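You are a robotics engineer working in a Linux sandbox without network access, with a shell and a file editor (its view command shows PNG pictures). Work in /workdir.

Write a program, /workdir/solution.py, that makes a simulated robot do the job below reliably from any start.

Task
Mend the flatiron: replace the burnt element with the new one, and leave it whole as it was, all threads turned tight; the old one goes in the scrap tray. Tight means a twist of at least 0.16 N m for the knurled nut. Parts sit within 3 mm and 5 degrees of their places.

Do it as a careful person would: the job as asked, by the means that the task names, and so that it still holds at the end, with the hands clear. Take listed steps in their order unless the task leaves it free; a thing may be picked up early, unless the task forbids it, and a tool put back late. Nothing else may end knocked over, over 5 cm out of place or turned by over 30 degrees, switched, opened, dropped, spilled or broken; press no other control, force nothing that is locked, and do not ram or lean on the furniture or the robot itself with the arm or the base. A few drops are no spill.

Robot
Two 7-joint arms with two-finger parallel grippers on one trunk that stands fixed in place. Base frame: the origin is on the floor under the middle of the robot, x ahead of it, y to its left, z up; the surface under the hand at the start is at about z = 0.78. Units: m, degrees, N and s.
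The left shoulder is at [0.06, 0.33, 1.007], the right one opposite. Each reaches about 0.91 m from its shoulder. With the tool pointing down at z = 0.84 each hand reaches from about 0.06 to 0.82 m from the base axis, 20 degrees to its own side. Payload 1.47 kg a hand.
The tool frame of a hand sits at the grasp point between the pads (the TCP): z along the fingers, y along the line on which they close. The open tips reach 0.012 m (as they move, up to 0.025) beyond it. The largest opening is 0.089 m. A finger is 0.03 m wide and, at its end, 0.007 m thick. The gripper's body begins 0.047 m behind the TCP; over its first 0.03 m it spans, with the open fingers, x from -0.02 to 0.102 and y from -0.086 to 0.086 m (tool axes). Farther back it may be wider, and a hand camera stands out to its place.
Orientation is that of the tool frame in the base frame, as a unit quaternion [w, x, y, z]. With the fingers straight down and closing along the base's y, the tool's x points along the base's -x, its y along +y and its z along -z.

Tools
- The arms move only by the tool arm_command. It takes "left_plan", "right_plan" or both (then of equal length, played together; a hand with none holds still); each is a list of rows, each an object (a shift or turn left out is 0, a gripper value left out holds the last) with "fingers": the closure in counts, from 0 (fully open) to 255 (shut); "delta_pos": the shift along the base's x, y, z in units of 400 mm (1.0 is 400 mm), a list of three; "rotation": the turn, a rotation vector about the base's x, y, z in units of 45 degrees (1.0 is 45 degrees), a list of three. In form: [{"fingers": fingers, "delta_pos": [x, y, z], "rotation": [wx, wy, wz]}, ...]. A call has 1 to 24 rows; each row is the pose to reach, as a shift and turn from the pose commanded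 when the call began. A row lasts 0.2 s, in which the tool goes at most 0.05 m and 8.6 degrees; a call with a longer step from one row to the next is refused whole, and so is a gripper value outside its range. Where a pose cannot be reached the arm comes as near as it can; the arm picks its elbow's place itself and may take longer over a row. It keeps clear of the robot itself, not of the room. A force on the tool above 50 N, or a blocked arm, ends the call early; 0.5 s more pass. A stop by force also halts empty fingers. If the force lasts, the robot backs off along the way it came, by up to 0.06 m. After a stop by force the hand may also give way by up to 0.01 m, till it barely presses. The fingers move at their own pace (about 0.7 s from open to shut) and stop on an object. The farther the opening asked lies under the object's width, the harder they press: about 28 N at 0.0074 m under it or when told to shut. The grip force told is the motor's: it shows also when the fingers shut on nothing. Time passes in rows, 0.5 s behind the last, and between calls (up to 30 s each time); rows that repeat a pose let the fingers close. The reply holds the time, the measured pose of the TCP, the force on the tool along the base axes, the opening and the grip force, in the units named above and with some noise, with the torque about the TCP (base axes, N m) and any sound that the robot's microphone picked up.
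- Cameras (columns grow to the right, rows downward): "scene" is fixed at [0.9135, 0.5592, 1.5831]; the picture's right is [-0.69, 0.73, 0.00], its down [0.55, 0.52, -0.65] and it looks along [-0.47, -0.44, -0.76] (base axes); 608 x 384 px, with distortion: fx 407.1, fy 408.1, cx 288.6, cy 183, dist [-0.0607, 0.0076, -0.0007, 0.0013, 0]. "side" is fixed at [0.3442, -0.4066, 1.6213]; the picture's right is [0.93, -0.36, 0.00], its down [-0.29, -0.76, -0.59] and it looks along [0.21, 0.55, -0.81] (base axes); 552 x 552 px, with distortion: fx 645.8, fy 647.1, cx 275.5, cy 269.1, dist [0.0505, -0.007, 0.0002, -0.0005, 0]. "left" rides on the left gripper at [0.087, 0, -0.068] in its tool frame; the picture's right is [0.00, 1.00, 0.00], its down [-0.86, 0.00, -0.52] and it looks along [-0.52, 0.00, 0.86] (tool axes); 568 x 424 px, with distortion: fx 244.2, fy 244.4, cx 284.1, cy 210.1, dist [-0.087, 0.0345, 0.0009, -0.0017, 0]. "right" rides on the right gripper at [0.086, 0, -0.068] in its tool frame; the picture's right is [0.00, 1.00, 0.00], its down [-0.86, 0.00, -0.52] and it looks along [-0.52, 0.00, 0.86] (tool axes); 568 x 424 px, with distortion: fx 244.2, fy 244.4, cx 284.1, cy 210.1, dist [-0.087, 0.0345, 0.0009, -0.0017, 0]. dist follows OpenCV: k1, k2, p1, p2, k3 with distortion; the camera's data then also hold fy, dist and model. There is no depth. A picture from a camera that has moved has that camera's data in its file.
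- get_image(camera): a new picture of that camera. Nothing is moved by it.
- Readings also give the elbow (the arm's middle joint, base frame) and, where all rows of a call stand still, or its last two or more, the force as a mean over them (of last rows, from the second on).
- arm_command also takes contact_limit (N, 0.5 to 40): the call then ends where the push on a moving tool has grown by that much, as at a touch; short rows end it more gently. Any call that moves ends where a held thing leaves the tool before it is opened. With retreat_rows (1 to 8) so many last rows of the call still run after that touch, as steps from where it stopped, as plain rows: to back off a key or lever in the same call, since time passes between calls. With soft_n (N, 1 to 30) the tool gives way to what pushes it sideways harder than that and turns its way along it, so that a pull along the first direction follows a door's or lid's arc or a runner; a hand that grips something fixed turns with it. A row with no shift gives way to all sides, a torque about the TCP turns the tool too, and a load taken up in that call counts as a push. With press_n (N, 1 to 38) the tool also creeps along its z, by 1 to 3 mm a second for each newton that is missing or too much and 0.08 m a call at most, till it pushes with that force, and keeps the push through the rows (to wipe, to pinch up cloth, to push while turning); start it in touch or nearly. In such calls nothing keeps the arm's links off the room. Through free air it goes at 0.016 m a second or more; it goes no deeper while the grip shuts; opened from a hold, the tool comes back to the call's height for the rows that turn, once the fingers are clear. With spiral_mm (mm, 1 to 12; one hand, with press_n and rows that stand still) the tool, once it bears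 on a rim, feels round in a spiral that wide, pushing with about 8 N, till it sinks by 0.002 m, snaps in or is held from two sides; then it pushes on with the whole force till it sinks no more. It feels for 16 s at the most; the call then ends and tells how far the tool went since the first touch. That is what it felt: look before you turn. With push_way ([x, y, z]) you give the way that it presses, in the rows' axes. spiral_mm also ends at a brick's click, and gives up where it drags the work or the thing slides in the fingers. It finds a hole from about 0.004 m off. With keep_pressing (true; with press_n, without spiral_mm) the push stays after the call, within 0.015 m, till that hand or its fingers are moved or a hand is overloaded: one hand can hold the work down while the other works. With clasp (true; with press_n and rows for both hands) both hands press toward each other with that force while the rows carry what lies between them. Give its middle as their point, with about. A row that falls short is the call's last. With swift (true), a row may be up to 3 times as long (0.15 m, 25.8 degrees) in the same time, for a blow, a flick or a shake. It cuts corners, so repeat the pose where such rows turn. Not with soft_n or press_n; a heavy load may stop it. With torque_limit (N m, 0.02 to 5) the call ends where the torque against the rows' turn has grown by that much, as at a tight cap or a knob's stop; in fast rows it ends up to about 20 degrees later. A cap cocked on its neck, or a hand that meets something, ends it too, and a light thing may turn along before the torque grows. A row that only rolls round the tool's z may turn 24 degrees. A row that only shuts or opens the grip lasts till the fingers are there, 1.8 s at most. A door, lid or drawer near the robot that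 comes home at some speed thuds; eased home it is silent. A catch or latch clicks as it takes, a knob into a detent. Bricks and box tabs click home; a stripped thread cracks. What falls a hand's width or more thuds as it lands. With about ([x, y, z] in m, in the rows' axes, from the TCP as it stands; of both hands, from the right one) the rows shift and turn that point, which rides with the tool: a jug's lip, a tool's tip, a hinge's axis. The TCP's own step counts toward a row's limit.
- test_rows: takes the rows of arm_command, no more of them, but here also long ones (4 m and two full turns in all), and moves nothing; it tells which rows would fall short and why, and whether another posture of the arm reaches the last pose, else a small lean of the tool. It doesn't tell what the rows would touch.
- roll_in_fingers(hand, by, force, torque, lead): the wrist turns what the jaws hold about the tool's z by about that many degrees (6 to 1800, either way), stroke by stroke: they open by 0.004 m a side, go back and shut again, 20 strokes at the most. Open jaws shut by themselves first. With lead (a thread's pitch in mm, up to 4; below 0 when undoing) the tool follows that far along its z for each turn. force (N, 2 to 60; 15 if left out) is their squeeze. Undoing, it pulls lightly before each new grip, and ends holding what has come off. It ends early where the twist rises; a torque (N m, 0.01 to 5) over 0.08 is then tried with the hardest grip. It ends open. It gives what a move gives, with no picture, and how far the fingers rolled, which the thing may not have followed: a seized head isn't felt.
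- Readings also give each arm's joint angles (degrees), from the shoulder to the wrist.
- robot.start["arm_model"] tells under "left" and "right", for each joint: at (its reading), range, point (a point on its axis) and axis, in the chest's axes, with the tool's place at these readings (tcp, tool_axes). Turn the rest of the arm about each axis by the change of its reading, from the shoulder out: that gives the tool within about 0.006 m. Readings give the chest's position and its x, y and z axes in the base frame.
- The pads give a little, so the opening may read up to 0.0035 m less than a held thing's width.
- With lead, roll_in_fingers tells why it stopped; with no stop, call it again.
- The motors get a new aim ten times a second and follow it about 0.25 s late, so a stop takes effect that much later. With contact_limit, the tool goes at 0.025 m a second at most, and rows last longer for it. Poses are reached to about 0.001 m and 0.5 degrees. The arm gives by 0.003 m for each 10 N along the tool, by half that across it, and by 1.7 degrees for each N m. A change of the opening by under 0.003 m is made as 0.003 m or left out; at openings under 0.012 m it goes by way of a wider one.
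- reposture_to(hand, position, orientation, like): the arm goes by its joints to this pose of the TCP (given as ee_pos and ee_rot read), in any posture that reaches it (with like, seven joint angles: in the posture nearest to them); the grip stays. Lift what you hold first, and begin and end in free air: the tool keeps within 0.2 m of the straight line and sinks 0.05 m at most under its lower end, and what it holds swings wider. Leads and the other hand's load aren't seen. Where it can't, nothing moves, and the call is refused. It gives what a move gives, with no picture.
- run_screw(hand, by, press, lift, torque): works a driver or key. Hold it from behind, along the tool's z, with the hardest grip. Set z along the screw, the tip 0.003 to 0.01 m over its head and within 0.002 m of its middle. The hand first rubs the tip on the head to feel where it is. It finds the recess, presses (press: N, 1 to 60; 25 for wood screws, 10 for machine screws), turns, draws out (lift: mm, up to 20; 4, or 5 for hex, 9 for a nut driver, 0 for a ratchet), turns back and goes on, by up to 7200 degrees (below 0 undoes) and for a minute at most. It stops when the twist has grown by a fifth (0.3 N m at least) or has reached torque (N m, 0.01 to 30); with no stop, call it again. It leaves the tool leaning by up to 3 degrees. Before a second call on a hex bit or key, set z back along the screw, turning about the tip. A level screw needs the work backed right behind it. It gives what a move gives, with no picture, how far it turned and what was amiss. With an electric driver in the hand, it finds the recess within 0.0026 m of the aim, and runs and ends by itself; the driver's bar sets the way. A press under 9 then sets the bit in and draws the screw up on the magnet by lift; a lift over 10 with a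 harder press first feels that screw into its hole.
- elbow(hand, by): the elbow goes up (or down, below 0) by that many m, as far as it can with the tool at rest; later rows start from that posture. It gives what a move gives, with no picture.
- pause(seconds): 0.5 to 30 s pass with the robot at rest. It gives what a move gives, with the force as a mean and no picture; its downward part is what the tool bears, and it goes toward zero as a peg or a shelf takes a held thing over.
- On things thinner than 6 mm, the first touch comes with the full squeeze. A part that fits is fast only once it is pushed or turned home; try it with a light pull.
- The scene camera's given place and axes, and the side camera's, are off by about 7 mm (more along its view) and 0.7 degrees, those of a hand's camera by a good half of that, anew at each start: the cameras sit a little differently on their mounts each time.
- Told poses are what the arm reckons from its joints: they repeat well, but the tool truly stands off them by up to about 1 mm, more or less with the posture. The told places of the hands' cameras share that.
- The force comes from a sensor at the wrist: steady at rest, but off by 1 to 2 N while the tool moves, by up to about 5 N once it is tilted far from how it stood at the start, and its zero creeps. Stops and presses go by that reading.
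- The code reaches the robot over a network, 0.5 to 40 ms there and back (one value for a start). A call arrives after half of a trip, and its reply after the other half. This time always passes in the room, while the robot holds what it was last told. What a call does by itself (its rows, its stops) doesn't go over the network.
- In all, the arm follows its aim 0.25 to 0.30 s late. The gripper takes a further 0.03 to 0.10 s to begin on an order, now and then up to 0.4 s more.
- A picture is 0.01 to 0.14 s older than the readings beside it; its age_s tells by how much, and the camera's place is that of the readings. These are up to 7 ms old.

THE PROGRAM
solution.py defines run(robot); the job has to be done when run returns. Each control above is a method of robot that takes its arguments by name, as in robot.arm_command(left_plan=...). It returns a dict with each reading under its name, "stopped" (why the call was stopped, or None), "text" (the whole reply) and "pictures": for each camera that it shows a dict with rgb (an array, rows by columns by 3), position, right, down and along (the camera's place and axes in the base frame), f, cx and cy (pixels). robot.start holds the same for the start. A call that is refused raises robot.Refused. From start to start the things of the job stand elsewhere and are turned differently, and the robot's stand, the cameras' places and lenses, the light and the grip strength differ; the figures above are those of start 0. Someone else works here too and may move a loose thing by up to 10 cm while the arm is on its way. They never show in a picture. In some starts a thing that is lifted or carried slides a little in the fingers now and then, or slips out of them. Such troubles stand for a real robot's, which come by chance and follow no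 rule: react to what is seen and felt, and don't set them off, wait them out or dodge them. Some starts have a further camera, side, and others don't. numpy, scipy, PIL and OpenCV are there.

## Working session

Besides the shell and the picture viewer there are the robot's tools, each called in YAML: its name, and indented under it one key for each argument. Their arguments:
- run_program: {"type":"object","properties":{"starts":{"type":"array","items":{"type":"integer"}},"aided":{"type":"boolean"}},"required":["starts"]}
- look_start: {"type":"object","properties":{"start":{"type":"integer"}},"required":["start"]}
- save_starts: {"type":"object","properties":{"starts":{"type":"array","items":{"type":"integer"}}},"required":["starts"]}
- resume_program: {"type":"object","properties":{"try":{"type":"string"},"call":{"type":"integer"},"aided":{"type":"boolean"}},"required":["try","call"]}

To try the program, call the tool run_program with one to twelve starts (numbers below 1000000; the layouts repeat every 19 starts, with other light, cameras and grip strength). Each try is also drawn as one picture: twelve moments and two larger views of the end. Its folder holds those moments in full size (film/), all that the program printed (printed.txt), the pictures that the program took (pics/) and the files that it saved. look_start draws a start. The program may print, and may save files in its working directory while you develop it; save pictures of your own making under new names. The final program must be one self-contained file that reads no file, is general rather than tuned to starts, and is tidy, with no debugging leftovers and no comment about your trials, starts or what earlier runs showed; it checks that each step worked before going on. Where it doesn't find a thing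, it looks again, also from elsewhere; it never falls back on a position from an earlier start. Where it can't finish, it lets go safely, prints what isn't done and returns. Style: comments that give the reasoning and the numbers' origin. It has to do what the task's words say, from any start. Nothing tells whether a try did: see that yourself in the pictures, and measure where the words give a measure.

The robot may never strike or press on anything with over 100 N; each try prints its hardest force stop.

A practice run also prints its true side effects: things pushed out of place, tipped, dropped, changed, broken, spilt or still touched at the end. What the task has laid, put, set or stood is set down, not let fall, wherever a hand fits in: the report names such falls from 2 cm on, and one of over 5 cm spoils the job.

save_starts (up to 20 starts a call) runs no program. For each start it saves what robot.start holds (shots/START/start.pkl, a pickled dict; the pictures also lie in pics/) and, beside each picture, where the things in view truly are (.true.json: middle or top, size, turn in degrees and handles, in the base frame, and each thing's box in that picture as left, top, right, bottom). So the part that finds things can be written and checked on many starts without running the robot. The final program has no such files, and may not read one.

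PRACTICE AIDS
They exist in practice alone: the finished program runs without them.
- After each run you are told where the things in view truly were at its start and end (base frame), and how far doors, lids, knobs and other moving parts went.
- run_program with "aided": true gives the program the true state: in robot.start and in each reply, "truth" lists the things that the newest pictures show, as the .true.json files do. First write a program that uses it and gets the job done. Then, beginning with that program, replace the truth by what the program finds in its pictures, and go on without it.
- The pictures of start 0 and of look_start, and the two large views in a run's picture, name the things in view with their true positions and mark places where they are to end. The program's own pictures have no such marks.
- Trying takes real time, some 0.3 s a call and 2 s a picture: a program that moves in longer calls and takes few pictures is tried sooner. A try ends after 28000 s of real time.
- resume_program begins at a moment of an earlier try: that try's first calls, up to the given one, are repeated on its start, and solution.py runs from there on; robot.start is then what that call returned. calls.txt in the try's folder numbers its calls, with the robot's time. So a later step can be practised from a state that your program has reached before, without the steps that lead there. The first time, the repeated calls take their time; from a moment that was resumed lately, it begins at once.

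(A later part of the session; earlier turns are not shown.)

```bash
cd /workdir; cat src/a_geom.py src/e_hand.py src/f_table.py
```

```text
"""Mend the flatiron: strip it down, swap the element and build it up again.

The left hand does the work and its camera does the measuring. Every part has a small
edge model, which is fitted to the pictures before each grip, and again in the hand
before the part goes over the studs. Lengths are in m and angles in degrees; a pose is
a 4 x 4 matrix.
"""
from contextlib import suppress
from functools import partial

import cv2
import numpy as np
from scipy.spatial import ConvexHull, HalfspaceIntersection
from scipy.spatial.transform import Rotation

MM = 0.001
X, Y, Z = np.eye(3)
STILL = np.zeros(3)


# ---------------------------------------------------------------- poses

def shift(*offset):
    T = np.eye(4)
    T[:3, 3] = np.ravel(offset)
    return T


def turn(rotvec):
    T = np.eye(4)
    T[:3, :3] = cv2.Rodrigues(np.radians(np.asarray(rotvec, float)))[0]
    return T


def flat(x, y, z, yaw):
    return shift(x, y, z) @ turn(yaw * Z)


def turn_of(T):
    return shift(-T[:3, 3]) @ T


def inv(T):
    return np.linalg.inv(T)


def carry(T, points):
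    return np.asarray(points) @ T[:3, :3].T + T[:3, 3]


def norm(v):
    return np.linalg.norm(v, axis=-1)


def unit(v):
    return v / np.maximum(norm(v), 1e-12)[..., None]


def wrap(angle):
    return (angle + 180) % 360 - 180


def yaw_of(T):
    return np.degrees(np.arctan2(T[1, 0] - T[0, 1], T[0, 0] + T[1, 1]))


def tilt_of(T):
    return np.degrees(np.arccos(np.clip(T[2, 2], -1, 1)))


def step_between(A, B):
    """The shift and the turn (base axes, about A's origin) that take pose A to pose B."""
    spin = Rotation.from_matrix(B[:3, :3] @ A[:3, :3].T).as_rotvec(degrees=True)
    return B[:3, 3] - A[:3, 3], spin


def stepped(T, offset, spin=STILL):
    """T shifted and turned along the base's axes, about its own origin."""
    return shift(T[:3, 3] + offset) @ turn(spin) @ shift(-T[:3, 3]) @ T


# ---------------------------------------------------------------- the arm
# A hand's frame is the tool frame turned over: z up the wrist, x toward the camera. At the
# identity the fingers point down, so a hand that holds a part upright shares its axes.

TURN_OVER = turn(180 * X)
TIPS = 25 * MM       # how far the nearly shut fingers reach below the TCP
SPARE = 12 * MM      # reach kept in hand, since a stretched arm follows badly
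ROLL_END = 160       # the wrist rolls 175 degrees either way


class Trouble(Exception):
    """A step did not work out."""


class Slipped(Trouble):
    """The held part has left the fingers."""


class Blocked(Trouble):
    """The place for the held part is taken."""


class Hand:
    def __init__(self, robot, side):
        self.robot, self.side, self.lens = robot, side, Lens()
        first_joint = robot.start["arm_model"][side]["point"][0]
        self.shoulder = robot.start["chest position"] + np.array(first_joint) @ robot.start["chest axes"]
        self.note(robot.start)
        self.aim = self.pose  # the commanded pose, which rows are reckoned from
        self.camera = inv(self.pose) @ told_pose(robot.start["pictures"][side])

    def note(self, reply):
        """Keep the readings of a reply; tells whether the call ran to its end."""
        w, x, y, z = reply[self.side + "_ee_rot"]
        tool = shift(reply[self.side + "_ee_pos"])
        tool[:3, :3] = Rotation.from_quat([x, y, z, w]).as_matrix()
        self.pose = tool @ TURN_OVER
        self.twist = reply[self.side + "_ft_torque"][2]
        self.opening = reply[self.side + "_opening"]
        self.stopped = reply.get("stopped")
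        if self.stopped:
            self.aim = self.pose
            if "left the tool" in self.stopped:
                raise Slipped("it slipped out of the fingers")
        return not self.stopped

    def look(self):
        self.note(self.robot.pause(seconds=0.5))  # a picture is up to 0.14 s old: let the arm settle
        picture = self.robot.get_image(camera=self.side)["pictures"][self.side]
        # The camera's axes are told more finely than the tool's. Its place has an offset of its
        # own, of up to 1 mm, so the place is taken from the readings that the arm is steered by.
        pose = shift(self.pose[:3, 3]) @ turn_of(told_pose(picture) @ inv(self.camera))
        return View(picture, pose @ self.camera, self.lens, pose, self.opening)

    def bearing(self, point):
        return np.degrees(np.arctan2(point[1] - self.shoulder[1], point[0] - self.shoulder[0]))

    def spare(self, poses):
        """How much farther the arm could stretch. From the arm model: the wrist lies 0.247 up the
        tool and 0.076 off its axis, and at most 0.649 from the shoulder."""
        up = poses[..., :3, 2]
        span = poses[..., :3, 3] + 0.247 * up - self.shoulder
        along = (span * up).sum(-1)
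        return 0.649 - np.hypot(along, norm(span - along[..., None] * up) - 0.076)

    def roll_at(self, poses):
        """The wrist's roll at these poses, with the elbow straight up."""
        offset = poses[..., :2, 3] - self.shoulder[:2]
        yaw = np.arctan2(poses[..., 1, 0], poses[..., 0, 0])
        return wrap(np.degrees(yaw - np.arctan2(offset[..., 1], offset[..., 0])))

    def reaches(self, poses):
        return (self.spare(poses) >= SPARE) & (np.abs(self.roll_at(poses)) <= ROLL_END + 1)

    def nearest(self, pose, spare=SPARE):
        """The pose, drawn in toward the shoulder till it is in reach."""
        inward = unit((self.shoulder - pose[:3, 3]) * [1, 1, 0])
        for _ in range(150):
            if self.spare(pose) >= spare:
                break
            pose = stepped(pose, 2 * MM * inward)
        return pose

    def play(self, rows, **limits):
        """Rows of (shift, turn, finger counts or None), in m and degrees."""
        plan = [{"delta_pos": list(np.divide(offset, 0.4)), "rotation": list(np.divide(spin, 45)),
                 **({} if fingers is None else {"fingers": fingers})} for offset, spin, fingers in rows]
        reply = self.robot.arm_command(**{self.side + "_plan": plan}, **limits)
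        self.aim = stepped(self.aim, *rows[-1][:2])
        return self.note(reply)

    def slide(self, target, touch=None, step=0.04):
        """Go straight to a pose; with `touch` (N), slowly, and only till it pushes that hard."""
        limits = {"contact_limit": touch} if touch else {}
        while True:
            offset, spin = step_between(self.aim, target)
            count = int(max(norm(offset) / (min(step, 5 * MM) if touch else step), norm(spin) / 8)) + 1
            rows = [(offset * k / count, spin * k / count, None) for k in range(1, count + 1)]
            if count < 24:
                return self.play(rows + rows[-1:], **limits)
            if not self.play(rows[:24] if count > 26 else rows[:20], **limits):
                return False

    def rise(self, height, **options):
        return self.slide(stepped(self.aim, height * Z), **options)

    def settle(self, target, touch):
        """Go to a pose, and take out most of the lag if it is more than the arm's smallest step."""
        self.slide(target, touch)
        lag = (self.pose - target)[:3, 3]
        if norm(lag[:2]) > 0.6 * MM:
            self.aim = stepped(self.aim, 0.7 * lag)
            self.slide(target, touch)

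    def sink(self, height, touch, step=5 * MM):
        """Go straight down to a height, or till something bears the tool. A stop lets the arm
        give way, so what merely binds on a stud's flank comes free and the way is taken up again."""
        while True:
            start = self.pose[2, 3]
            if self.rise(height - self.aim[2, 3], touch=touch, step=step):
                return True
            if self.pose[2, 3] > start - 1 * MM:
                return False

    def swing(self, target):
        """Go to a pose by the joints, elbow up. Between two such postures the tool never sags,
        and the elbow cannot wander as it does over many straight moves."""
        x, y, z, w = Rotation.from_matrix((target @ TURN_OVER)[:3, :3]).as_quat()
        out = norm((target[:3, 3] - self.shoulder)[:2]) - 0.55
        like = [-self.bearing(target[:3, 3]), 16 + 220 * out, 0, 97 - 300 * out, 0, 68 + 90 * out,
                np.clip(self.roll_at(target), -170, 170)]
        reply = self.robot.reposture_to(hand=self.side, position=list(target[:3, 3]),
                                        orientation=[w, x, y, z], like=like)
        self.aim = target
        if not self.note(reply):
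            raise Trouble("the arm was stopped on its way")

    @staticmethod
    def counts(opening):
        """The fingers' order for an opening; 0 is shut, which also presses hardest."""
        return float(np.clip(252.5 - 2820 * opening, 0, 255)) if opening else 255

    def fingers(self, opening):
        self.play([(STILL, STILL, self.counts(opening))] * 2)

    def roll(self, angle, opening, offset=STILL, pace=24, **limits):
        """Set the fingers, then turn about the upright while shifting by `offset`."""
        count = int(np.ceil(abs(angle) / pace))
        return self.play([(offset * k / count, angle * k / count * Z, self.counts(opening))
                          for k in range(count + 1)], **limits)


# ---------------------------------------------------------------- room on the table

TABLE = 0.78
WORK_AREA = (0.33, 0.93, -0.42, 0.72)
DEPTH = 0.28  # the strip behind the front edge that the job's things use; clutter stands beyond


def lattice(x0, x1, y0, y1, z):
    xs, ys = (np.linspace(a, b, int((b - a) / 14) + 2) for a, b in ((x0, x1), (y0, y1)))
    return np.stack(np.meshgrid(xs, ys, [z]), -1).reshape(-1, 3) * MM


# The hand's underside, half open: finger tips, knuckles, body, camera.
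UNDERSIDE = np.r_[lattice(-15, 15, -38, 38, -23), lattice(-22, 22, -60, 60, 8),
                  lattice(-25, 25, -80, 80, 40), lattice(-40, 110, -40, 40, 45)]


class Table:
    """Where the table is bare, as a grid seen from above."""
    CELL = 2.5 * MM

    def __init__(self, views, mat, element):
        self.xs, self.ys = (WORK_AREA[k] + self.CELL * np.arange(
            2 * int((WORK_AREA[k + 1] - WORK_AREA[k]) / self.CELL / 2)) for k in (0, 2))
        layers = [(image / view.white, weight) for view in views
                  for image, weight in [view.from_above(self.xs, self.ys, TABLE)]]
        # Tall things hide the table from some sides, so one clear sight of it is enough.
        # The median takes out the seams and veins of the top.
        self.bare = np.any([(likeness(cv2.medianBlur(image, 5), (0.95, 0.95, 0.95)) > 0.55) & (weight > 1.5)
                            for image, weight in layers], axis=0)
        greys = np.array([np.where(weight > 0, image.mean(-1), np.nan) for image, weight in layers])
        mat_front = carry(mat.pose, mat.shape.corners)[:, 0].min()
        middle = np.abs(self.ys - mat.pose[1, 3] - 0.1) < 0.3
        self.front = self.rim(greys[:, :, middle], self.xs, self.xs < mat_front + 0.02, 1)
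        strip = (self.xs > self.front) & (self.xs < self.front + DEPTH)
        self.left = self.rim(greys[:, strip].transpose(0, 2, 1), self.ys, self.ys > element.pose[1, 3] + 0.03, -1)
        self.bare[self.xs > self.front + DEPTH] = False

    @staticmethod
    def rim(greys, positions, allowed, inward):
        """The straight line across the first axis where the views agree that the bright top ends."""
        steps = inward * np.log((greys[:, 4:] + 0.05) / (greys[:, :-4] + 0.05))
        seen = np.isfinite(steps)
        strength = np.clip(np.nan_to_num(steps), -0.15, 0.15).sum((0, 2)) / (seen.sum((0, 2)) + 100)
        return positions[2:-2][np.argmax(np.where(allowed[2:-2], cv2.blur(strength, (1, 3)).ravel(), -1))]

    def cells(self, points):
        index = np.round((points[..., :2] - [self.xs[0], self.ys[0]]) / self.CELL).astype(int)
        return np.clip(index, 0, np.array(self.bare.shape) - 1)

    def at(self, grid, points):
        index = self.cells(points)
        return grid[index[..., 0], index[..., 1]]

    def heights(self, things, margin=0.0):
        """The tops of these things, spread sideways by the margin."""
        grid = np.zeros(self.bare.shape, np.float32)
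        hulls = [carry(thing.pose, points) for thing in things for points in thing.shape.hulls]
        for points in sorted(hulls, key=lambda p: p[:, 2].max()):
            outline = cv2.convexHull(self.cells(points)[:, ::-1].astype(np.int32))
            cv2.fillConvexPoly(grid, outline, float(points[:, 2].max()))
        width = 2 * round(margin / self.CELL) + 1
        return cv2.dilate(grid, cv2.getStructuringElement(cv2.MORPH_ELLIPSE, (width, width)))

    def clears(self, hand_poses, heights):
        """Whether the hand stays above these heights, for each of its poses."""
        points = np.einsum("...ij,nj->...ni", hand_poses[..., :3, :3], UNDERSIDE) + hand_poses[..., None, :3, 3]
        return (points[..., 2] > self.at(heights, points)).all(axis=-1)

    def spots(self, part, hand, things, home, gap, overhang, stretch):
        """Poses on the bare table for a part, handiest first: `gap` from all things, at most
        `overhang` over the edge, with room for the hand, and in reach at carrying height
        (with `stretch`, just above the table)."""
        outside = (self.xs < self.front + 0.01)[:, None] | (self.ys > self.left - 0.01)
        free = (self.bare | outside) & (self.heights(things) == 0)
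        room = cv2.distanceTransform(free.astype(np.uint8), cv2.DIST_L2, 3) * self.CELL
        corners = part.shape.corners[:, :2]
        outline = corners[ConvexHull(corners).vertices]
        rim = np.concatenate([np.linspace(a, b, int(norm(b - a) / 0.012) + 1, endpoint=False)
                              for a, b in zip(outline, np.roll(outline, -1, axis=0))])
        footprint = level(np.r_[rim, rim * 0.5], 0)
        places = np.stack(np.meshgrid(self.xs[::3], self.ys[::3], [TABLE]), -1).reshape(-1, 3)
        places = places[(self.at(room, places) > gap) & (places[:, 0] > self.front + 0.025)
                        & (places[:, 1] < self.left - 0.025)]
        heights, poses, costs = self.heights(things, 8 * MM), [], []
        heights[self.xs > self.front + DEPTH + 0.03] = np.inf
        for yaw in range(0, 360, 10):
            points = places[:, None] + carry(turn(yaw * Z), footprint)
            space = self.at(room, points).min(axis=1)
            over = np.maximum(self.front - points[..., 0].min(1), points[..., 1].max(1) - self.left)
            good = np.flatnonzero((space >= gap) & (over <= overhang))
            T = np.tile(turn(yaw * Z), (len(good), 1, 1))
            T[:, :3, 3] = places[good]
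            high = T @ part.grip
            high[:, 2, 3] = high[:, 2, 3] + 0.04 if stretch else part.carry_height
            usable = hand.reaches(high) & self.clears(T @ part.grip, heights)
            poses.append(T[usable])
            costs.append((norm(places[good] - home[:3, 3]) + 0.0005 * abs(wrap(yaw - yaw_of(home)))
                          - 4 * np.minimum(space[good], 0.02) + 4 * np.maximum(over[good], -0.02))[usable])
        return np.concatenate(poses)[np.argsort(np.concatenate(costs))]

    def plan(self, parts, hand, things, home, needed):
        """A spot for each part, such that the hand also keeps room at the `needed` poses."""
        for gap, overhang, stretch in ((14, -10, 0), (10, 0, 0), (8, 15, 0), (8, 15, 1), (6, 30, 1), (3, 40, 1)):
            for skip in (0, 0.15, 0.4, 0.7, 0.95):  # if the first part's spot blocks the rest, vary it
                placed, reserved = [], list(needed)
                for part in parts:
                    steady = part.shape in (HOOD, PLATE)  # these are broad enough to overhang
                    options = self.spots(part, hand, [*things, *placed], home, gap * MM,
                                         (overhang if steady else -8) * MM, stretch)
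                    options = options[0 if placed else int(skip * len(options)):]
                    for pose in options[::len(options) // 150 + 1]:
                        thing = Thing(part.shape, pose)
                        if self.clears(np.array(reserved), self.heights([thing], 8 * MM)).all():
                            placed.append(thing)
                            reserved.append(pose @ part.grip)
                            break
                    else:
                        break
                if len(placed) == len(parts):
                    return [thing.pose for thing in placed]
                if not placed:
                    break
        raise Trouble("there is no room on the table for the parts")
```

```bash
cd /workdir; cat src/b_shape.py src/c_parts.py src/d_vision.py
```

```text
# ---------------------------------------------------------------- edge models

EDGE, DARK, BRIGHT, LINE = range(4)  # any step; darker or brighter inside; a thin dark line


def box(x0, x1, y0, y1):
    return np.array([[x0, y0], [x1, y0], [x1, y1], [x0, y1]], float)


def disc(x, y, radius, corners=24):
    a = np.linspace(0, 2 * np.pi, corners, endpoint=False)
    return np.c_[x + radius * np.cos(a), y + radius * np.sin(a)]


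def level(outline, z):
    return np.c_[outline, np.full(len(outline), z)]


def prism(outline, z0, z1, top=None):
    return np.r_[level(outline, z0), level(outline if top is None else top, z1)]


def planes_of(points):
    return np.unique(ConvexHull(points).equations.round(7), axis=0)


def hidden_by(solids, points, eye):
    """Which points have one of these convex solids (lists of planes) between them and the eye."""
    rays = eye - points
    starts = points + 0.4 * MM * unit(rays)
    hidden = np.zeros(len(points), bool)
    for planes in solids:
        outside = starts @ planes[:, :3].T + planes[:, 3]
        slope = rays @ planes[:, :3].T
        t = -outside / np.where(np.abs(slope) < 1e-12, 1e-12, slope)
        enters = np.where(slope < 0, t, 0).max(axis=1, initial=0)
        leaves = np.where(slope >= 0, t, 1).min(axis=1, initial=1)
        hidden |= enters < leaves
    return hidden


class Shape:
    """Convex solids and surface marks, given in mm, kept as points along their edges."""

    def __init__(self, name, spacing=4.0):
        self.name, self.spacing = name, spacing
        self.solids, self.hulls = [], []
        self.samples = np.zeros((0, 18))
        self.patches = []

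    @property
    def corners(self):
        return np.concatenate(self.hulls)

    def _edge(self, a, b, faces, outward, crease, kind, weight):
        length = norm(b - a)
        count = max(1, round(length / self.spacing))
        at = a + np.outer((np.arange(count) + 0.5) / count, b - a)
        rest = np.r_[(b - a) / length, faces[0], faces[1], outward, crease, kind,
                     weight * length / count / self.spacing]
        self.samples = np.r_[self.samples, np.c_[at * MM, np.tile(rest, (count, 1))]]

    def solid(self, points, kind=EDGE, weight=1.0, creases=0.0):
        """Its outline shows as `kind`; edges between two faces in view count by `creases`."""
        hull = ConvexHull(points)
        normals = hull.equations[:, :3]
        for i, neighbours in enumerate(hull.neighbors):
            for j in neighbours[neighbours > i]:
                bend = normals[i] @ normals[j]
                if weight and bend < 0.9999:
                    a, b = points[np.intersect1d(hull.simplices[i], hull.simplices[j])]
                    self._edge(a, b, normals[[i, j]], unit(normals[i] + normals[j]),
                               creases * (bend < 0.75), kind, weight)
        self.solids.append(planes_of(points * MM))
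        self.hulls.append(points[hull.vertices] * MM)
        return self

    def mark(self, path, z, kind=EDGE, weight=1.0, closed=True):
        """A figure on a face that looks up; closed ones run anticlockwise."""
        points = level(path, z)
        for a, b in list(zip(points, np.roll(points, -1, axis=0)))[:None if closed else -1]:
            self._edge(a, b, (Z, Z), np.cross(unit(b - a), Z), -1, kind, weight)
        return self

    def colour(self, tint, points, z):
        self.patches += [(tint, p * MM) for p in level(np.array(points, float), z)]
        return self

    def add(self, other, T):
        """Take in another shape, at the pose T."""
        s = other.samples.copy()
        s[:, :15] = (s[:, :15].reshape(-1, 3) @ T[:3, :3].T).reshape(-1, 15)
        s[:, :3] += T[:3, 3]
        self.samples = np.r_[self.samples, s]
        self.solids += [planes @ inv(T) for planes in other.solids]
        self.hulls += [carry(T, points) for points in other.hulls]
        self.patches += [(tint, carry(T, p)) for tint, p in other.patches]
        return self

    def facing(self, eye):
        """Points, tangents, outward directions, kinds and weights of the edges seen from eye."""
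        s = self.samples
        to_eye = unit(eye - s[:, :3])
        first, second = ((s[:, k:k + 3] * to_eye).sum(axis=1) > 0 for k in (6, 9))
        inner = first & second
        weight = s[:, 17] * np.where(inner, np.abs(s[:, 15]), first | second)
        kind = np.where(inner & (s[:, 15] > 0), EDGE, s[:, 16]).astype(int)
        keep = weight > 0
        keep[keep] = ~hidden_by(self.solids, s[keep, :3], eye)
        return s[keep, :3], s[keep, 3:6], s[keep, 12:15], kind[keep], weight[keep]


# ---------------------------------------------------------------- the parts
# Sizes in mm, as they measure in the hand camera. A part's origin lies midway between its
# two holes, on its underside, with x toward the nose. Colours are shares of the table's white.

STUDS = (-50, 50)


def outline(inset=0.0, heel=-90.0):
    """The sole's outline, drawn in all round and cut off at the heel; the parts above share it."""
    side = np.array([[-90, 44], [-83.8, 49.8], [-60, 53.4], [-30, 53.9], [4.5, 50.5], [34, 43.2],
                     [63.4, 31], [89, 16.4], [108.5, 2]])
    lines = ConvexHull(np.r_[side, side * [1, -1]]).equations + [0, 0, inset]
    return HalfspaceIntersection(np.r_[lines, [[-1, 0, heel]]], np.zeros(2)).intersections


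def make_base():
    shape = Shape("base").solid(prism(outline(), 0, 8), creases=1)
    for x in STUDS:
        shape.solid(prism(disc(x, 0, 2.6, 12), 8, 118), weight=0.4)
    return shape.colour((0.8, 0.8, 0.8), [(-85, 25), (-85, -25), (-40, 50), (-40, -50), (103, 0)], 8)


def make_element(name, colour, burnt):
    rim = outline(6.8)
    side = np.array(sorted(rim[rim[:, 1] > 0].tolist()))
    shape = Shape(name).solid(prism(rim, 0, 2.5))
    shape.solid(prism(box(-80.9, -66.2, -16.8, 16.8), 2.5, 16), creases=1)
    for x in STUDS:
        shape.mark(disc(x, 0, 3.2, 12), 2.5, DARK, 3)
    for y in (-1, 1):
        shape.mark(disc(-74, 9 * y, 3, 8), 16.5, weight=1.5)
        for x in -59.3 + 5.52 * np.arange(25):  # the turns of the wire, a little aslant
            end = np.interp(x, *side.T) - 5.5
            slant = 0.03 * (end - 9)
            if not (burnt and y < 0 and -12 < x < 22):  # where the scorch covers them
                shape.mark([[x + slant, 9 * y], [x - slant, end * y]], 2.5, LINE, 0.25, closed=False)
    return shape.colour(colour, [(-72, 30), (-72, -30), (-25, 0), (0, 0), (25, 0), (80, 0)], 2.5)


def make_plate():
    shape = Shape("pressure plate").solid(prism(outline(8.8, heel=-62), 0, 6), DARK)
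    shape.solid(prism(box(-34.4, 34.4, -6.3, 6.3), 6, 20.3), weight=0.3, creases=1)
    for x in STUDS:
        shape.mark(disc(x, 0, 3.3, 12), 6, weight=2)
    spots = [(x, y) for x in (-50, -15, 20) for y in (-30, 30)] + [(70, 0)]
    return shape.colour((0.35, 0.34, 0.34), spots, 6)


def make_hood():
    shell = np.r_[level(outline(0.3), 0), level(outline(2.6), 23), level(outline(3.9), 26)]
    shape = Shape("hood").solid(shell, weight=0.7).solid(prism(disc(0, 0, 18.9), 26, 40), DARK)
    for x in STUDS:
        shape.mark(disc(x, 0, 3.3, 12), 26, weight=2)
    return shape.colour((0.33, 0.33, 0.34), disc(0, 0, 15, 6), 40)


def make_handle():
    shape = Shape("handle", 3)
    for x in STUDS:
        shape.solid(prism(disc(x, 0, 12.9), 0, 70), creases=1).mark(disc(x, 0, 5, 12), 70, DARK, 2)
    shape.solid(np.r_[prism(box(-45, 45, -11.3, 11.3), 53, 66), prism(box(-45, 45, -8.5, 8.5), 50, 68.7)])
    shape.solid(prism(box(-81, -55, -11.6, 11.6), 15, 37.6))  # the socket, and its two pins
    for y in (-6, 6):
        shape.solid(prism(disc(y, 26.4, 2, 8), -89.7, -78)[:, [2, 0, 1]])
    red = (0.52, 0.24, 0.24)
    return shape.colour(red, [(-25, 0), (0, 0), (25, 0)], 69).colour(red, [(-73, 0)], 37.6)


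def make_nut():
    shape = Shape("nut", 2).solid(prism(disc(0, 0, 13.2), 0, 12), creases=1)
    shape.mark(disc(0, 0, 3.6, 12), 12, weight=1.5)
    return shape.colour((0.62, 0.52, 0.24), disc(0, 0, 8.5, 6), 12)


def make_tray():
    shape = Shape("scrap tray", 8).solid(prism(box(-117.5, 117.5, -67.5, 67.5), 0, 22))
    spots = [(x, y) for x in (-95, -50, 0, 50, 95) for y in (-45, 45)]
    return shape.colour((0.85, 0.27, 0.26), spots, 4)


def make_mat():
    shape = Shape("mat", 8).solid(prism(box(-124.7, 124.7, -74.7, 74.7), 0, 4), DARK)
    spots = [(x, y) for x in (-115, -40, 40, 115) for y in (-66, 66)]
    return shape.colour((0.5, 0.52, 0.55), spots, 4)


BASE, PLATE, HOOD, HANDLE, NUT = make_base(), make_plate(), make_hood(), make_handle(), make_nut()
NEW = make_element("new element", (0.85, 0.84, 0.75), burnt=False)
BURNT = make_element("burnt element", (0.52, 0.39, 0.29), burnt=True)
TRAY, MAT = make_tray(), make_mat()


# ---------------------------------------------------------------- pictures

def finger_solids(opening):
    """The fingers and the gripper's body in the hand's frame, a little oversize."""
    half = opening / 2 / MM
    tip = 13 * np.clip((half - 20) / 24, 0, 1) ** 2 - 26  # the tips draw back as they open
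    solids = [prism(box(-22, 22, -75, 75), 46, 90)]
    for side in (np.array([1, 1, 1]), np.array([1, -1, 1])):
        pad = prism(box(-13, 13, half - 0.5, half + 9), tip, tip + 40, box(-15, 15, half - 0.5, half + 17))
        link = prism(box(-19, 19, half - 1, half + 25), tip + 35, 70, box(-22, 22, 0, 75))
        solids += [pad * side, link * side]
    return [points * MM for points in solids]


def told_pose(picture):
    pose = shift(picture["position"])
    pose[:3, :3] = Rotation.from_matrix(np.array([picture[k] for k in ("right", "down", "along")]).T).as_matrix()
    return pose


class Lens:
    """How a camera truly sits on its mount: a pose in the told camera's frame."""

    def __init__(self):
        self.error = np.eye(4)


class View:
    """One picture, with the pose and opening of the hand that took it."""

    def __init__(self, picture, told, lens, hand, opening):
        self.image = picture["rgb"].astype(np.float32)
        pixels = self.image[::4, ::4].reshape(-1, 3)
        order = np.argsort(pixels.min(axis=1))
        # The table is the largest bright, colourless thing in view; glints lie above it.
        self.white = np.median(pixels[order[len(order) * 75 // 100:len(order) * 92 // 100]], axis=0) + 1
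        self.focal = np.array([picture["f"], picture["fy"]])
        self.centre = np.array([picture["cx"], picture["cy"]])
        self.dist = picture["dist"]
        self.told, self.lens, self.hand = told, lens, hand
        self.fingers = [planes_of(points) for points in finger_solids(opening)]
        self.slack = np.eye(4)  # this posture's own error, found along with a fit

    @property
    def pose(self):
        return self.told @ self.lens.error @ self.slack

    def project(self, points):
        p = carry(inv(self.pose), points)
        x, y = (p[..., k] / np.maximum(p[..., 2], 1e-3) for k in (0, 1))
        k1, k2, p1, p2, k3 = self.dist
        r2 = np.minimum(x * x + y * y, 3)  # the lens model folds back beyond the picture
        radial = 1 + r2 * (k1 + r2 * (k2 + r2 * k3))
        u = x * radial + 2 * p1 * x * y + p2 * (r2 + 2 * x * x)
        v = y * radial + 2 * p2 * x * y + p1 * (r2 + 2 * y * y)
        return np.stack([u, v], -1) * self.focal + self.centre

    def shows(self, points, things=()):
        """Which points lie inside the picture, and neither behind the fingers nor these things."""
        pixels = self.project(points)
        seen = ((pixels > 3) & (pixels < np.array(self.image.shape[1::-1]) - 4)).all(axis=-1)
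        for solids, pose in [(self.fingers, self.hand)] + [(t.shape.solids, t.pose) for t in things]:
            back = inv(pose)
            seen[seen] = ~hidden_by(solids, carry(back, points[seen]), carry(back, self.pose[:3, 3]))
        return seen

    def read(self, pixels):
        return cv2.remap(self.image, pixels.astype(np.float32), None, cv2.INTER_LINEAR,
                         borderMode=cv2.BORDER_REPLICATE)

    def from_above(self, xs, ys, z):
        """The picture redrawn on the level z (rows along x), and a weight that says how well
        each cell is seen: 0 behind the fingers, else the pixels that fall on it."""
        coarse = np.meshgrid(*[v.reshape(-1, 2).mean(1) for v in (xs, ys)], [z], indexing="ij")
        cells = np.stack(coarse, -1)[:, :, 0]
        rays = cells - self.pose[:3, 3]
        seen = self.shows(cells.reshape(-1, 3)).reshape(cells.shape[:2])
        weight = cv2.erode(seen * (-rays[..., 2] / norm(rays) ** 3), np.ones((3, 3)))
        pixels, weight = (cv2.resize(a.astype(np.float32), None, fx=2, fy=2)
                          for a in (self.project(cells), weight))
        return self.read(pixels), weight


class Thing:
    """A shape at a pose. `doubt` is how far a fit may move it: mm along, then degrees about
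    its own axes (one standard deviation)."""

    def __init__(self, shape, pose, doubt=(0, 0, 0, 0, 0, 0)):
        self.shape, self.pose, self.doubt = shape, pose, doubt
        self.score = self.seen = 0.0

    def edges(self, view, others=()):
        points, along, outward, kind, weight = self.shape.facing(carry(inv(self.pose), view.pose[:3, 3]))
        points, R = carry(self.pose, points), self.pose[:3, :3]
        keep = view.shows(points, [other for other in others if other is not self])
        return points[keep], along[keep] @ R.T, outward[keep] @ R.T, kind[keep], weight[keep]

    def tone(self, views, others=()):
        """How well its colours agree with the pictures, from 0 to 1."""
        colours, points = zip(*self.shape.patches)
        points, agreed = carry(self.pose, points), []
        for view in views:
            pixels = view.read(view.project(points)[None])[0] / view.white
            agreed += [likeness(pixels[k], colours[k]) for k in np.flatnonzero(view.shows(points, [self, *others]))]
        return float(np.mean(agreed)) if agreed else 0.5


def half_clear(brightness):
    """The step in grey levels that counts as half an edge: 12 % of the light, plus the grain."""
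    return 0.12 * brightness + 5


def match_edges(view, points, along, outward, kind, reach):
    """For each model point, the nearest clear edge across it, within about `reach` (m).

    Returns its offset and the search width in pixels, its clearness (0 to 1), and the
    offset's change per m that the point moves."""
    pixels = view.project(points)
    slopes = np.stack([view.project(points + 1e-5 * axis) - pixels for axis in (X, Y, Z)], -1) / 1e-5
    tangent = unit(np.einsum("nij,nj->ni", slopes, along))
    normal = tangent[:, ::-1] * [1, -1]
    normal *= np.where(np.einsum("ni,nij,nj->n", normal, slopes, outward) < 0, -1, 1)[:, None]
    gain = np.einsum("ni,nij->nj", normal, slopes)
    width = np.clip(reach * norm(gain), 1.0, 10)
    steps = np.arange(-2 * np.ceil(width.max()) - 2, 2 * np.ceil(width.max()) + 2.1, 0.5)
    across = pixels[:, None] + steps[:, None] * normal[:, None]
    profile = sum(view.read(across + k * tangent[:, None]) for k in (-1, 0, 1)) / 3
    before, here, after = profile[:, :-4], profile[:, 2:-2], profile[:, 4:]
    rise = after - before
    response = np.choose(kind[:, None], [norm(rise) / np.sqrt(3), rise.mean(-1), -rise.mean(-1),
                                         (after + before - 2 * here).mean(-1)])
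    left, mid, right = response[:, :-2], response[:, 1:-1], response[:, 2:]
    offset = steps[3:-3] + 0.25 * (left - right) / np.minimum(left - 2 * mid + right, -1e-3)
    contrast = np.maximum(mid, 0) / half_clear(here[:, 1:-1].mean(-1))
    clear = np.where((mid >= left) & (mid > right), contrast ** 2 / (1 + contrast ** 2), 0)
    best = np.arange(len(points)), (clear * np.exp(-0.5 * (offset / width[:, None]) ** 2)).argmax(1)
    return offset[best], width, clear[best], gain


def fit(things, views, reach=4 * MM, others=(), lens_doubt=(0, 0, 0, 0, 0, 0), rounds=8):
    """Move the things (and, given lens_doubt, the camera on its mount) till the edges agree.

    Gauss-Newton on the offsets across the edges. Each thing gets a score from 0 to 1, the
    share of its edges in view that the pictures bear out, and the count of those in view."""
    arm_doubt = (0.4, 0.4, 0.3, 0.05, 0.05, 0.05) if len(views) > 1 else (0,) * 6
    doubt = np.array([t.doubt for t in things] + [arm_doubt] * len(views) + [lens_doubt], float)
    scale = (doubt * [MM, MM, MM, *np.radians([1, 1, 1])]).ravel()
    moved = np.zeros(len(scale))  # in standard deviations
    for width in np.geomspace(reach, 0.4 * MM, rounds - 2).tolist() + [0.4 * MM] * 2:
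        normal, pull = np.eye(len(scale)), -moved
        for i, thing in enumerate(things):
            agreed = thing.seen = 0.0
            for j, view in enumerate(views):
                points, along, outward, kind, weight = thing.edges(view, [*things, *others])
                if len(points) == 0:
                    continue
                offset, window, clear, gain = match_edges(view, points, along, outward, kind, width)
                rows = np.zeros((len(points), len(scale)))
                for k, frame, sign in ((i, thing.pose, 1), (len(things) + j, view.pose, -1),
                                       (len(doubt) - 1, view.pose, -1)):
                    lever = np.cross(points - frame[:3, 3], gain)
                    rows[:, 6 * k:6 * k + 6] = sign * np.c_[gain @ frame[:3, :3], lever @ frame[:3, :3]]
                rows *= scale
                trust = weight * clear / (1 + (offset / (0.7 * window)) ** 2) ** 2 / window ** 2
                normal += rows.T @ (rows * trust[:, None])
                pull = pull + rows.T @ (offset * trust)
                agreed += (weight * clear * np.exp(-0.5 * offset ** 2)).sum()
                thing.seen += weight.sum()
            thing.score = agreed / max(thing.seen, 1e-9)
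        step = np.linalg.solve(normal, pull)
        moved += step
        changes = [shift(s[:3]) @ turn(np.degrees(s[3:])) for s in (step * scale).reshape(-1, 6)]
        for thing, change in zip(things, changes):
            thing.pose = thing.pose @ change
        for view, change in zip(views, changes[len(things):]):
            view.slack = view.slack @ change
        views[0].lens.error = views[0].lens.error @ changes[-1]
    for view in views:
        view.slack = np.eye(4)
    return things[0]


def tint_of(rgb):
    """Log brightness and two log colour ratios."""
    r, g, b = np.moveaxis(np.log(np.asarray(rgb, np.float32) + 0.03), -1, 0)
    return np.stack([(r + g + b) / 3, r - g, g - b], -1)


def likeness(rgb, colour):
    """How like a colour these pixels are, from 0 to 1. Brightness counts for less than hue,
    since shade and sheen change it."""
    aim = tint_of(colour)
    spread = np.r_[0.45, 0.1 + 0.4 * np.abs(aim[1:])].astype(np.float32)
    return np.exp(-0.5 * (((tint_of(rgb) - aim) / spread) ** 2).sum(-1))


def grain_of(image):
    """Edge strength and direction per cell, as a complex number with the angle doubled."""
    scale = half_clear(cv2.blur(image.mean(-1), (3, 3)))[..., None]
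    slope = (cv2.Sobel(image, -1, 0, 1) + 1j * cv2.Sobel(image, -1, 1, 0)) / (4 * scale)
    grain = (slope ** 2).mean(-1)
    return grain / (1 + np.abs(grain))


def search(shape, views, area, z, count=3, yaws=range(0, 360, 6)):
    """The likeliest places for a shape that stands at height z with its origin inside
    area (x0, x1, y0, y1): its edges and colours are slid over the views, seen from above."""
    cell = 3 * MM
    rim = int(norm(shape.corners[:, :2]).max() / cell) + 2
    size = [int((area[k + 1] - area[k]) / cell) + 1 for k in (0, 2)]
    xs, ys = (area[2 * k] + cell * (np.arange(2 * (size[k] + 2 * rim)) / 2 - rim - 0.25) for k in (0, 1))
    layers = {}

    def layer(height, colour=None):
        key = round(height / (8 * MM))
        if key not in layers:
            layers[key] = [view.from_above(xs, ys, z + height) for view in views]
        if (key, colour) not in layers:
            maps = [w * (likeness(cv2.blur(im, (3, 3)) / view.white, colour) if colour else grain_of(im))
                    for view, (im, w) in zip(views, layers[key])]
            mean = sum(maps) / (sum(w for _, w in layers[key]) + 1e-6)
            layers[key, colour] = [cv2.GaussianBlur(np.float32(part), (0, 0), 1.5)[::2, ::2].copy()
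                                   for part in (mean.real, mean.imag)]
        return layers[key, colour]

    def under(image, point):
        i, j = np.round(point[:2] / cell).astype(int) + rim
        return image[i:i + size[0], j:j + size[1]]

    points, along, _, _, weight = shape.facing(100 * Z)
    chosen = np.searchsorted(np.cumsum(weight), (np.arange(70) + 0.5) / 70 * weight.sum())
    scores = []
    for yaw in yaws:
        T = turn(yaw * Z)
        edges, colours = np.zeros((2, *size), np.float32)
        for point, (ax, ay, _) in zip(carry(T, points[chosen]), carry(T, along[chosen])):
            real, imag = layer(point[2])
            edges += under(real, point) * float(ay * ay - ax * ax)
            edges -= under(imag, point) * float(2 * ax * ay)
        for colour, point in shape.patches:
            colours += under(layer(point[2], colour)[0], carry(T, point))
        scores.append(edges / 70 * (0.1 + colours / len(shape.patches)))
    scores, yaws, found = np.array(scores), np.array(yaws), []
    for _ in range(count):
        k, i, j = np.unravel_index(scores.argmax(), scores.shape)
        found.append(flat(area[0] + i * cell, area[2] + j * cell, z, yaws[k]))
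        scores[np.abs(wrap(yaws - yaws[k])) < 15, max(i - 4, 0):i + 5, max(j - 4, 0):j + 5] = -1
    return found


def square(pose, half):
    x, y = pose[:2, 3]
    return x - half, x + half, y - half, y + half


def best_fit(shape, guesses, doubt, views, others=(), reach=4 * MM):
    """The best of the fits from these guesses, and from around it: like edges side by side
    (the element's wires, a rim and its shadow) can catch a single fit."""
    def attempt(pose):
        return fit([Thing(shape, pose, doubt)], views, reach, others)

    def merit(thing):
        return thing.score * (0.5 + thing.tone(views, others)) * thing.seen / (thing.seen + 15)

    best = max(map(attempt, guesses), key=merit)
    nudges = [shift(s[:3] * MM) @ turn(s[3:]) for s in np.r_[np.diag(doubt), -np.diag(doubt)]
              if np.abs(s).max() >= 3]
    for _ in range(3):
        rival = max([attempt(best.pose @ nudge) for nudge in nudges], key=merit, default=best)
        if merit(rival) < merit(best) + 0.02:
            break
        best = rival
    return best
```

```bash
cd /workdir; cat dev/log.py dev/lg.sh dev/sm.sh; grep -n PRINT runs/016_start5/log.txt | head -20; grep -n PRINT runs/016_start6/log.txt | head -30
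```

```text
# ======== development logging (not part of the final program) ========
import pickle, time, traceback
np.set_printoptions(suppress=True, precision=2, linewidth=220)
_L = open('log.txt', 'w'); _S = {'t': 0, 'n': 0, 'truth': [], 'd': 0, 'job': None}
def _log(*a): print('%6.1f' % _S['t'], '  ' * _S['d'], *a, file=_L, flush=True)
def _ps(T):
    e = Rotation.from_matrix(T[:3, :3]).as_euler('ZYX', degrees=True)
    return '(%.1f %.1f %.1f | %.1f %.1f %.1f)' % (*(T[:3, 3] * 1000), *e)
_print = print
def print(*a, **k):
    _print(*a, **k)
    if 'file' not in k: _print('%6.1f' % _S['t'], 'PRINT', *a, file=_L, flush=True)
_note = Hand.note
def note(self, r):
    _S['t'] = r['time_s']; self.reply = r
    if r.get('truth') is not None: _S['truth'] = r['truth']['things'] if isinstance(r['truth'], dict) else r['truth']
    aim = getattr(self, 'aim', np.eye(4))
    try: return _note(self, r)
    finally:
        s = self.side
        if not r.get('pictures') or s not in r['pictures']:
            _log('  .', _ps(self.pose), 'lag', ((self.pose - aim)[:3, 3] * 1000).round(1), 'F', np.array(r[s + '_force']), 'tz', self.twist, 'op %.1f' % (self.opening * 1000), r[s + '_grasp_force'],
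                 'q', np.array(r[s + '_joint angles']).round().astype(int)[[0, 2, 6]], (self.stopped or '')[:110].replace('(left hand)', ''),
                 *[l for l in r.get('text', '').split('\n') if 'sound' in l or 'heard' in l or 'short' in l])
Hand.note = note
_look = Hand.look
def look(self):
    robot, before, got = self.robot, self.pose, []
    class Spy:
        pause = staticmethod(robot.pause)
        def get_image(_, **k): got.append(robot.get_image(**k)); return got[0]
    self.robot = Spy(); v = _look(self); self.robot = robot; r = got[0]; _S['n'] += 1; v.n = _S['n']
    if r.get('truth') is not None: _S['truth'] = r['truth']['things'] if isinstance(r['truth'], dict) else r['truth']
    pic = dict(r['pictures'][self.side]); pic['rgb'] = cv2.imencode('.png', pic['rgb'])[1]
    j = _S['job']
    pickle.dump({'pic': pic, 'hand': v.hand, 'told': v.told, 'opening': self.opening, 'truth': _S['truth'], 'lens': self.lens.error, 't': _S['t'],
                 'iron': j.iron.pose, 'stack': [(p.shape.name, p.seat.copy()) for p in j.stack], 'aside': [(p.shape.name, p.pose) for p in j.aside],
                 'held': j.held and (j.held.shape.name, j.hold)}, open('v%03d.pkl' % v.n, 'wb'))
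    _log('look', v.n); return v
Hand.look = look
_NAMES = {'iron': ('flatiron base', 9.5, 59), 'hood': ('chrome hood', 9.5, 20), 'handle': ('red flatiron handle', -9.5, 35), 'nut': ('knurled nut', 0, 6),
          'pressure plate': ('plate', 17.5, 10), 'new element': ('new element', 8.5, 8), 'burnt element': ('burnt', 8.5, 8), 'scrap tray': ('scrap tray', 0, 11), 'mat': ('mat', 0, 2)}
def _err(t):
    n, x, z = _NAMES[t.shape.name]; c = carry(t.pose, [x * MM, 0, z * MM])
    T = sorted([u for u in _S['truth'] if n in u['name'] and 'centre' in u], key=lambda u: norm(c - u['centre']))
    return 'ERR %s yaw %.1f tilt %s' % (((c - T[0]['centre']) * 1000).round(1), wrap(yaw_of(t.pose) - T[0]['yaw']), T[0].get('tilt')) if T else ''
_best = best_fit
def best_fit(shape, guesses, doubt, views, others=(), reach=4 * MM):
    t = _best(shape, guesses, doubt, views, others, reach)
    _log('FIT', t.shape.name, [v.n for v in views], 'g%d score %.2f tone %.2f seen %d' % (len(guesses), t.score, t.tone(views, others), t.seen), _ps(t.pose), _err(t)); return t
def _wrap(name, after=None):
    f = getattr(Job, name)
    def g(self, *a, **k):
        _S['job'] = self
        _log(name.upper(), *[x.shape.name for x in a[:1] if isinstance(x, Thing)]); _S['d'] += 1; c = time.process_time()
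        try:
            r = f(self, *a, **k)
            if after: _log('=>', after(self, r), 'cpu %.1f' % (time.process_time() - c))
            return r
        finally: _S['d'] -= 1
    setattr(Job, name, g)
for _n in 'hunt find grasp release pick lay mount transfer unscrew fasten withdraw'.split(): _wrap(_n)
_wrap('calibrate', lambda j, r: 'lens %s iron %s %.2f %.2f %s' % (_ps(j.hand.lens.error), _ps(j.iron.pose), j.iron.score, j.mat.score, _err(j.iron)))
_wrap('measure_hold', lambda j, r: 'hold - nominal ' + _ps(j.held.grip @ j.hold))
_wrap('prepare', lambda j, r: 'front %.3f left %.3f ' % (j.table.front, j.table.left) + ' '.join(_ps(p.spot) for p in j.stack[1:]))
for _n in 'screw_on tighten draw_in'.split(): _wrap(_n, lambda j, r: r)
_run = run
def run(robot):
    try: _run(robot)
    except Exception: _log(traceback.format_exc()); _print(traceback.format_exc()[-300:])
    _print('end t', _S['t'], 'pictures', _S['n'])
#!/bin/bash
# lg.sh run t0 t1 : compact log lines
awk -v a=$2 -v b=$3 '$1>=a && $1<=b' /workdir/runs/$1/log.txt | sed -E 's/ +/ /g; s/stopped in row ([0-9]+) : the (force|torque|held).*/STOP\1 \2/; s/\[ /[/g; s/ q \[[^]]*\]//' | cut -c1-${4:-150}
#!/bin/bash
# sm.sh run... : per-run summary of mounts (tries), troubles, hunts
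for r in "$@"; do echo "== $r: $(tail -1 /workdir/runs/$r/log.txt | cut -c1-7)s"
awk '/MOUNT/{if(f)printf "%s:%d ",nm,n; f=1;n=-1;nm=$3} /MEASURE_HOLD/{if(f)n++} /RELEASE|PRINT/{if(f)printf "%s:%d ",nm,n; f=0} END{print ""}' /workdir/runs/$r/log.txt
grep -E "PRINT|HUNT|Error|sound|heard|short" /workdir/runs/$r/log.txt | sed -E 's/ +/ /g; s/\. \(.*\]//' | cut -c1-150 | head -12
grep -E "tz" /workdir/runs/$r/log.txt > /dev/null; awk '/TIGHTEN/{f=1;s=""} f&&/ tz /{for(i=1;i<NF;i++)if($i=="tz")s=s" "$(i+1)} f&&/=>/{print "tz" s; f=0}' /workdir/runs/$r/log.txt | cut -c1-170
done
497: 558.7 PRINT nut: it did not come to rest on its seat
549: 594.9 PRINT nut: it did not come to rest on its seat
601: 632.2 PRINT nut: it did not come to rest on its seat
653: 668.4 PRINT nut: it did not come to rest on its seat
705: 704.2 PRINT nut: it did not come to rest on its seat
757: 741.9 PRINT nut: it did not come to rest on its seat
758: 741.9 PRINT Stopped: the nut could not be put in its place. Not done: screwing a nut on, screwing a nut on.
137: 236.7 PRINT nut: it slipped out of the fingers
159: 254.8 PRINT nut: it slipped out of the fingers
640: 687.1 PRINT nut: it did not come to rest on its seat
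642: 688.3 PRINT nut: it caught on something on the way up
746: 757.3 PRINT nut: it did not come to rest on its seat
748: 758.5 PRINT nut: it caught on something on the way up
759: 765.2 PRINT nut: something is in the way
771: 773.0 PRINT nut: something is in the way
772: 773.0 PRINT Stopped: the nut could not be put in its place. Not done: screwing a nut on, screwing a nut on.
```

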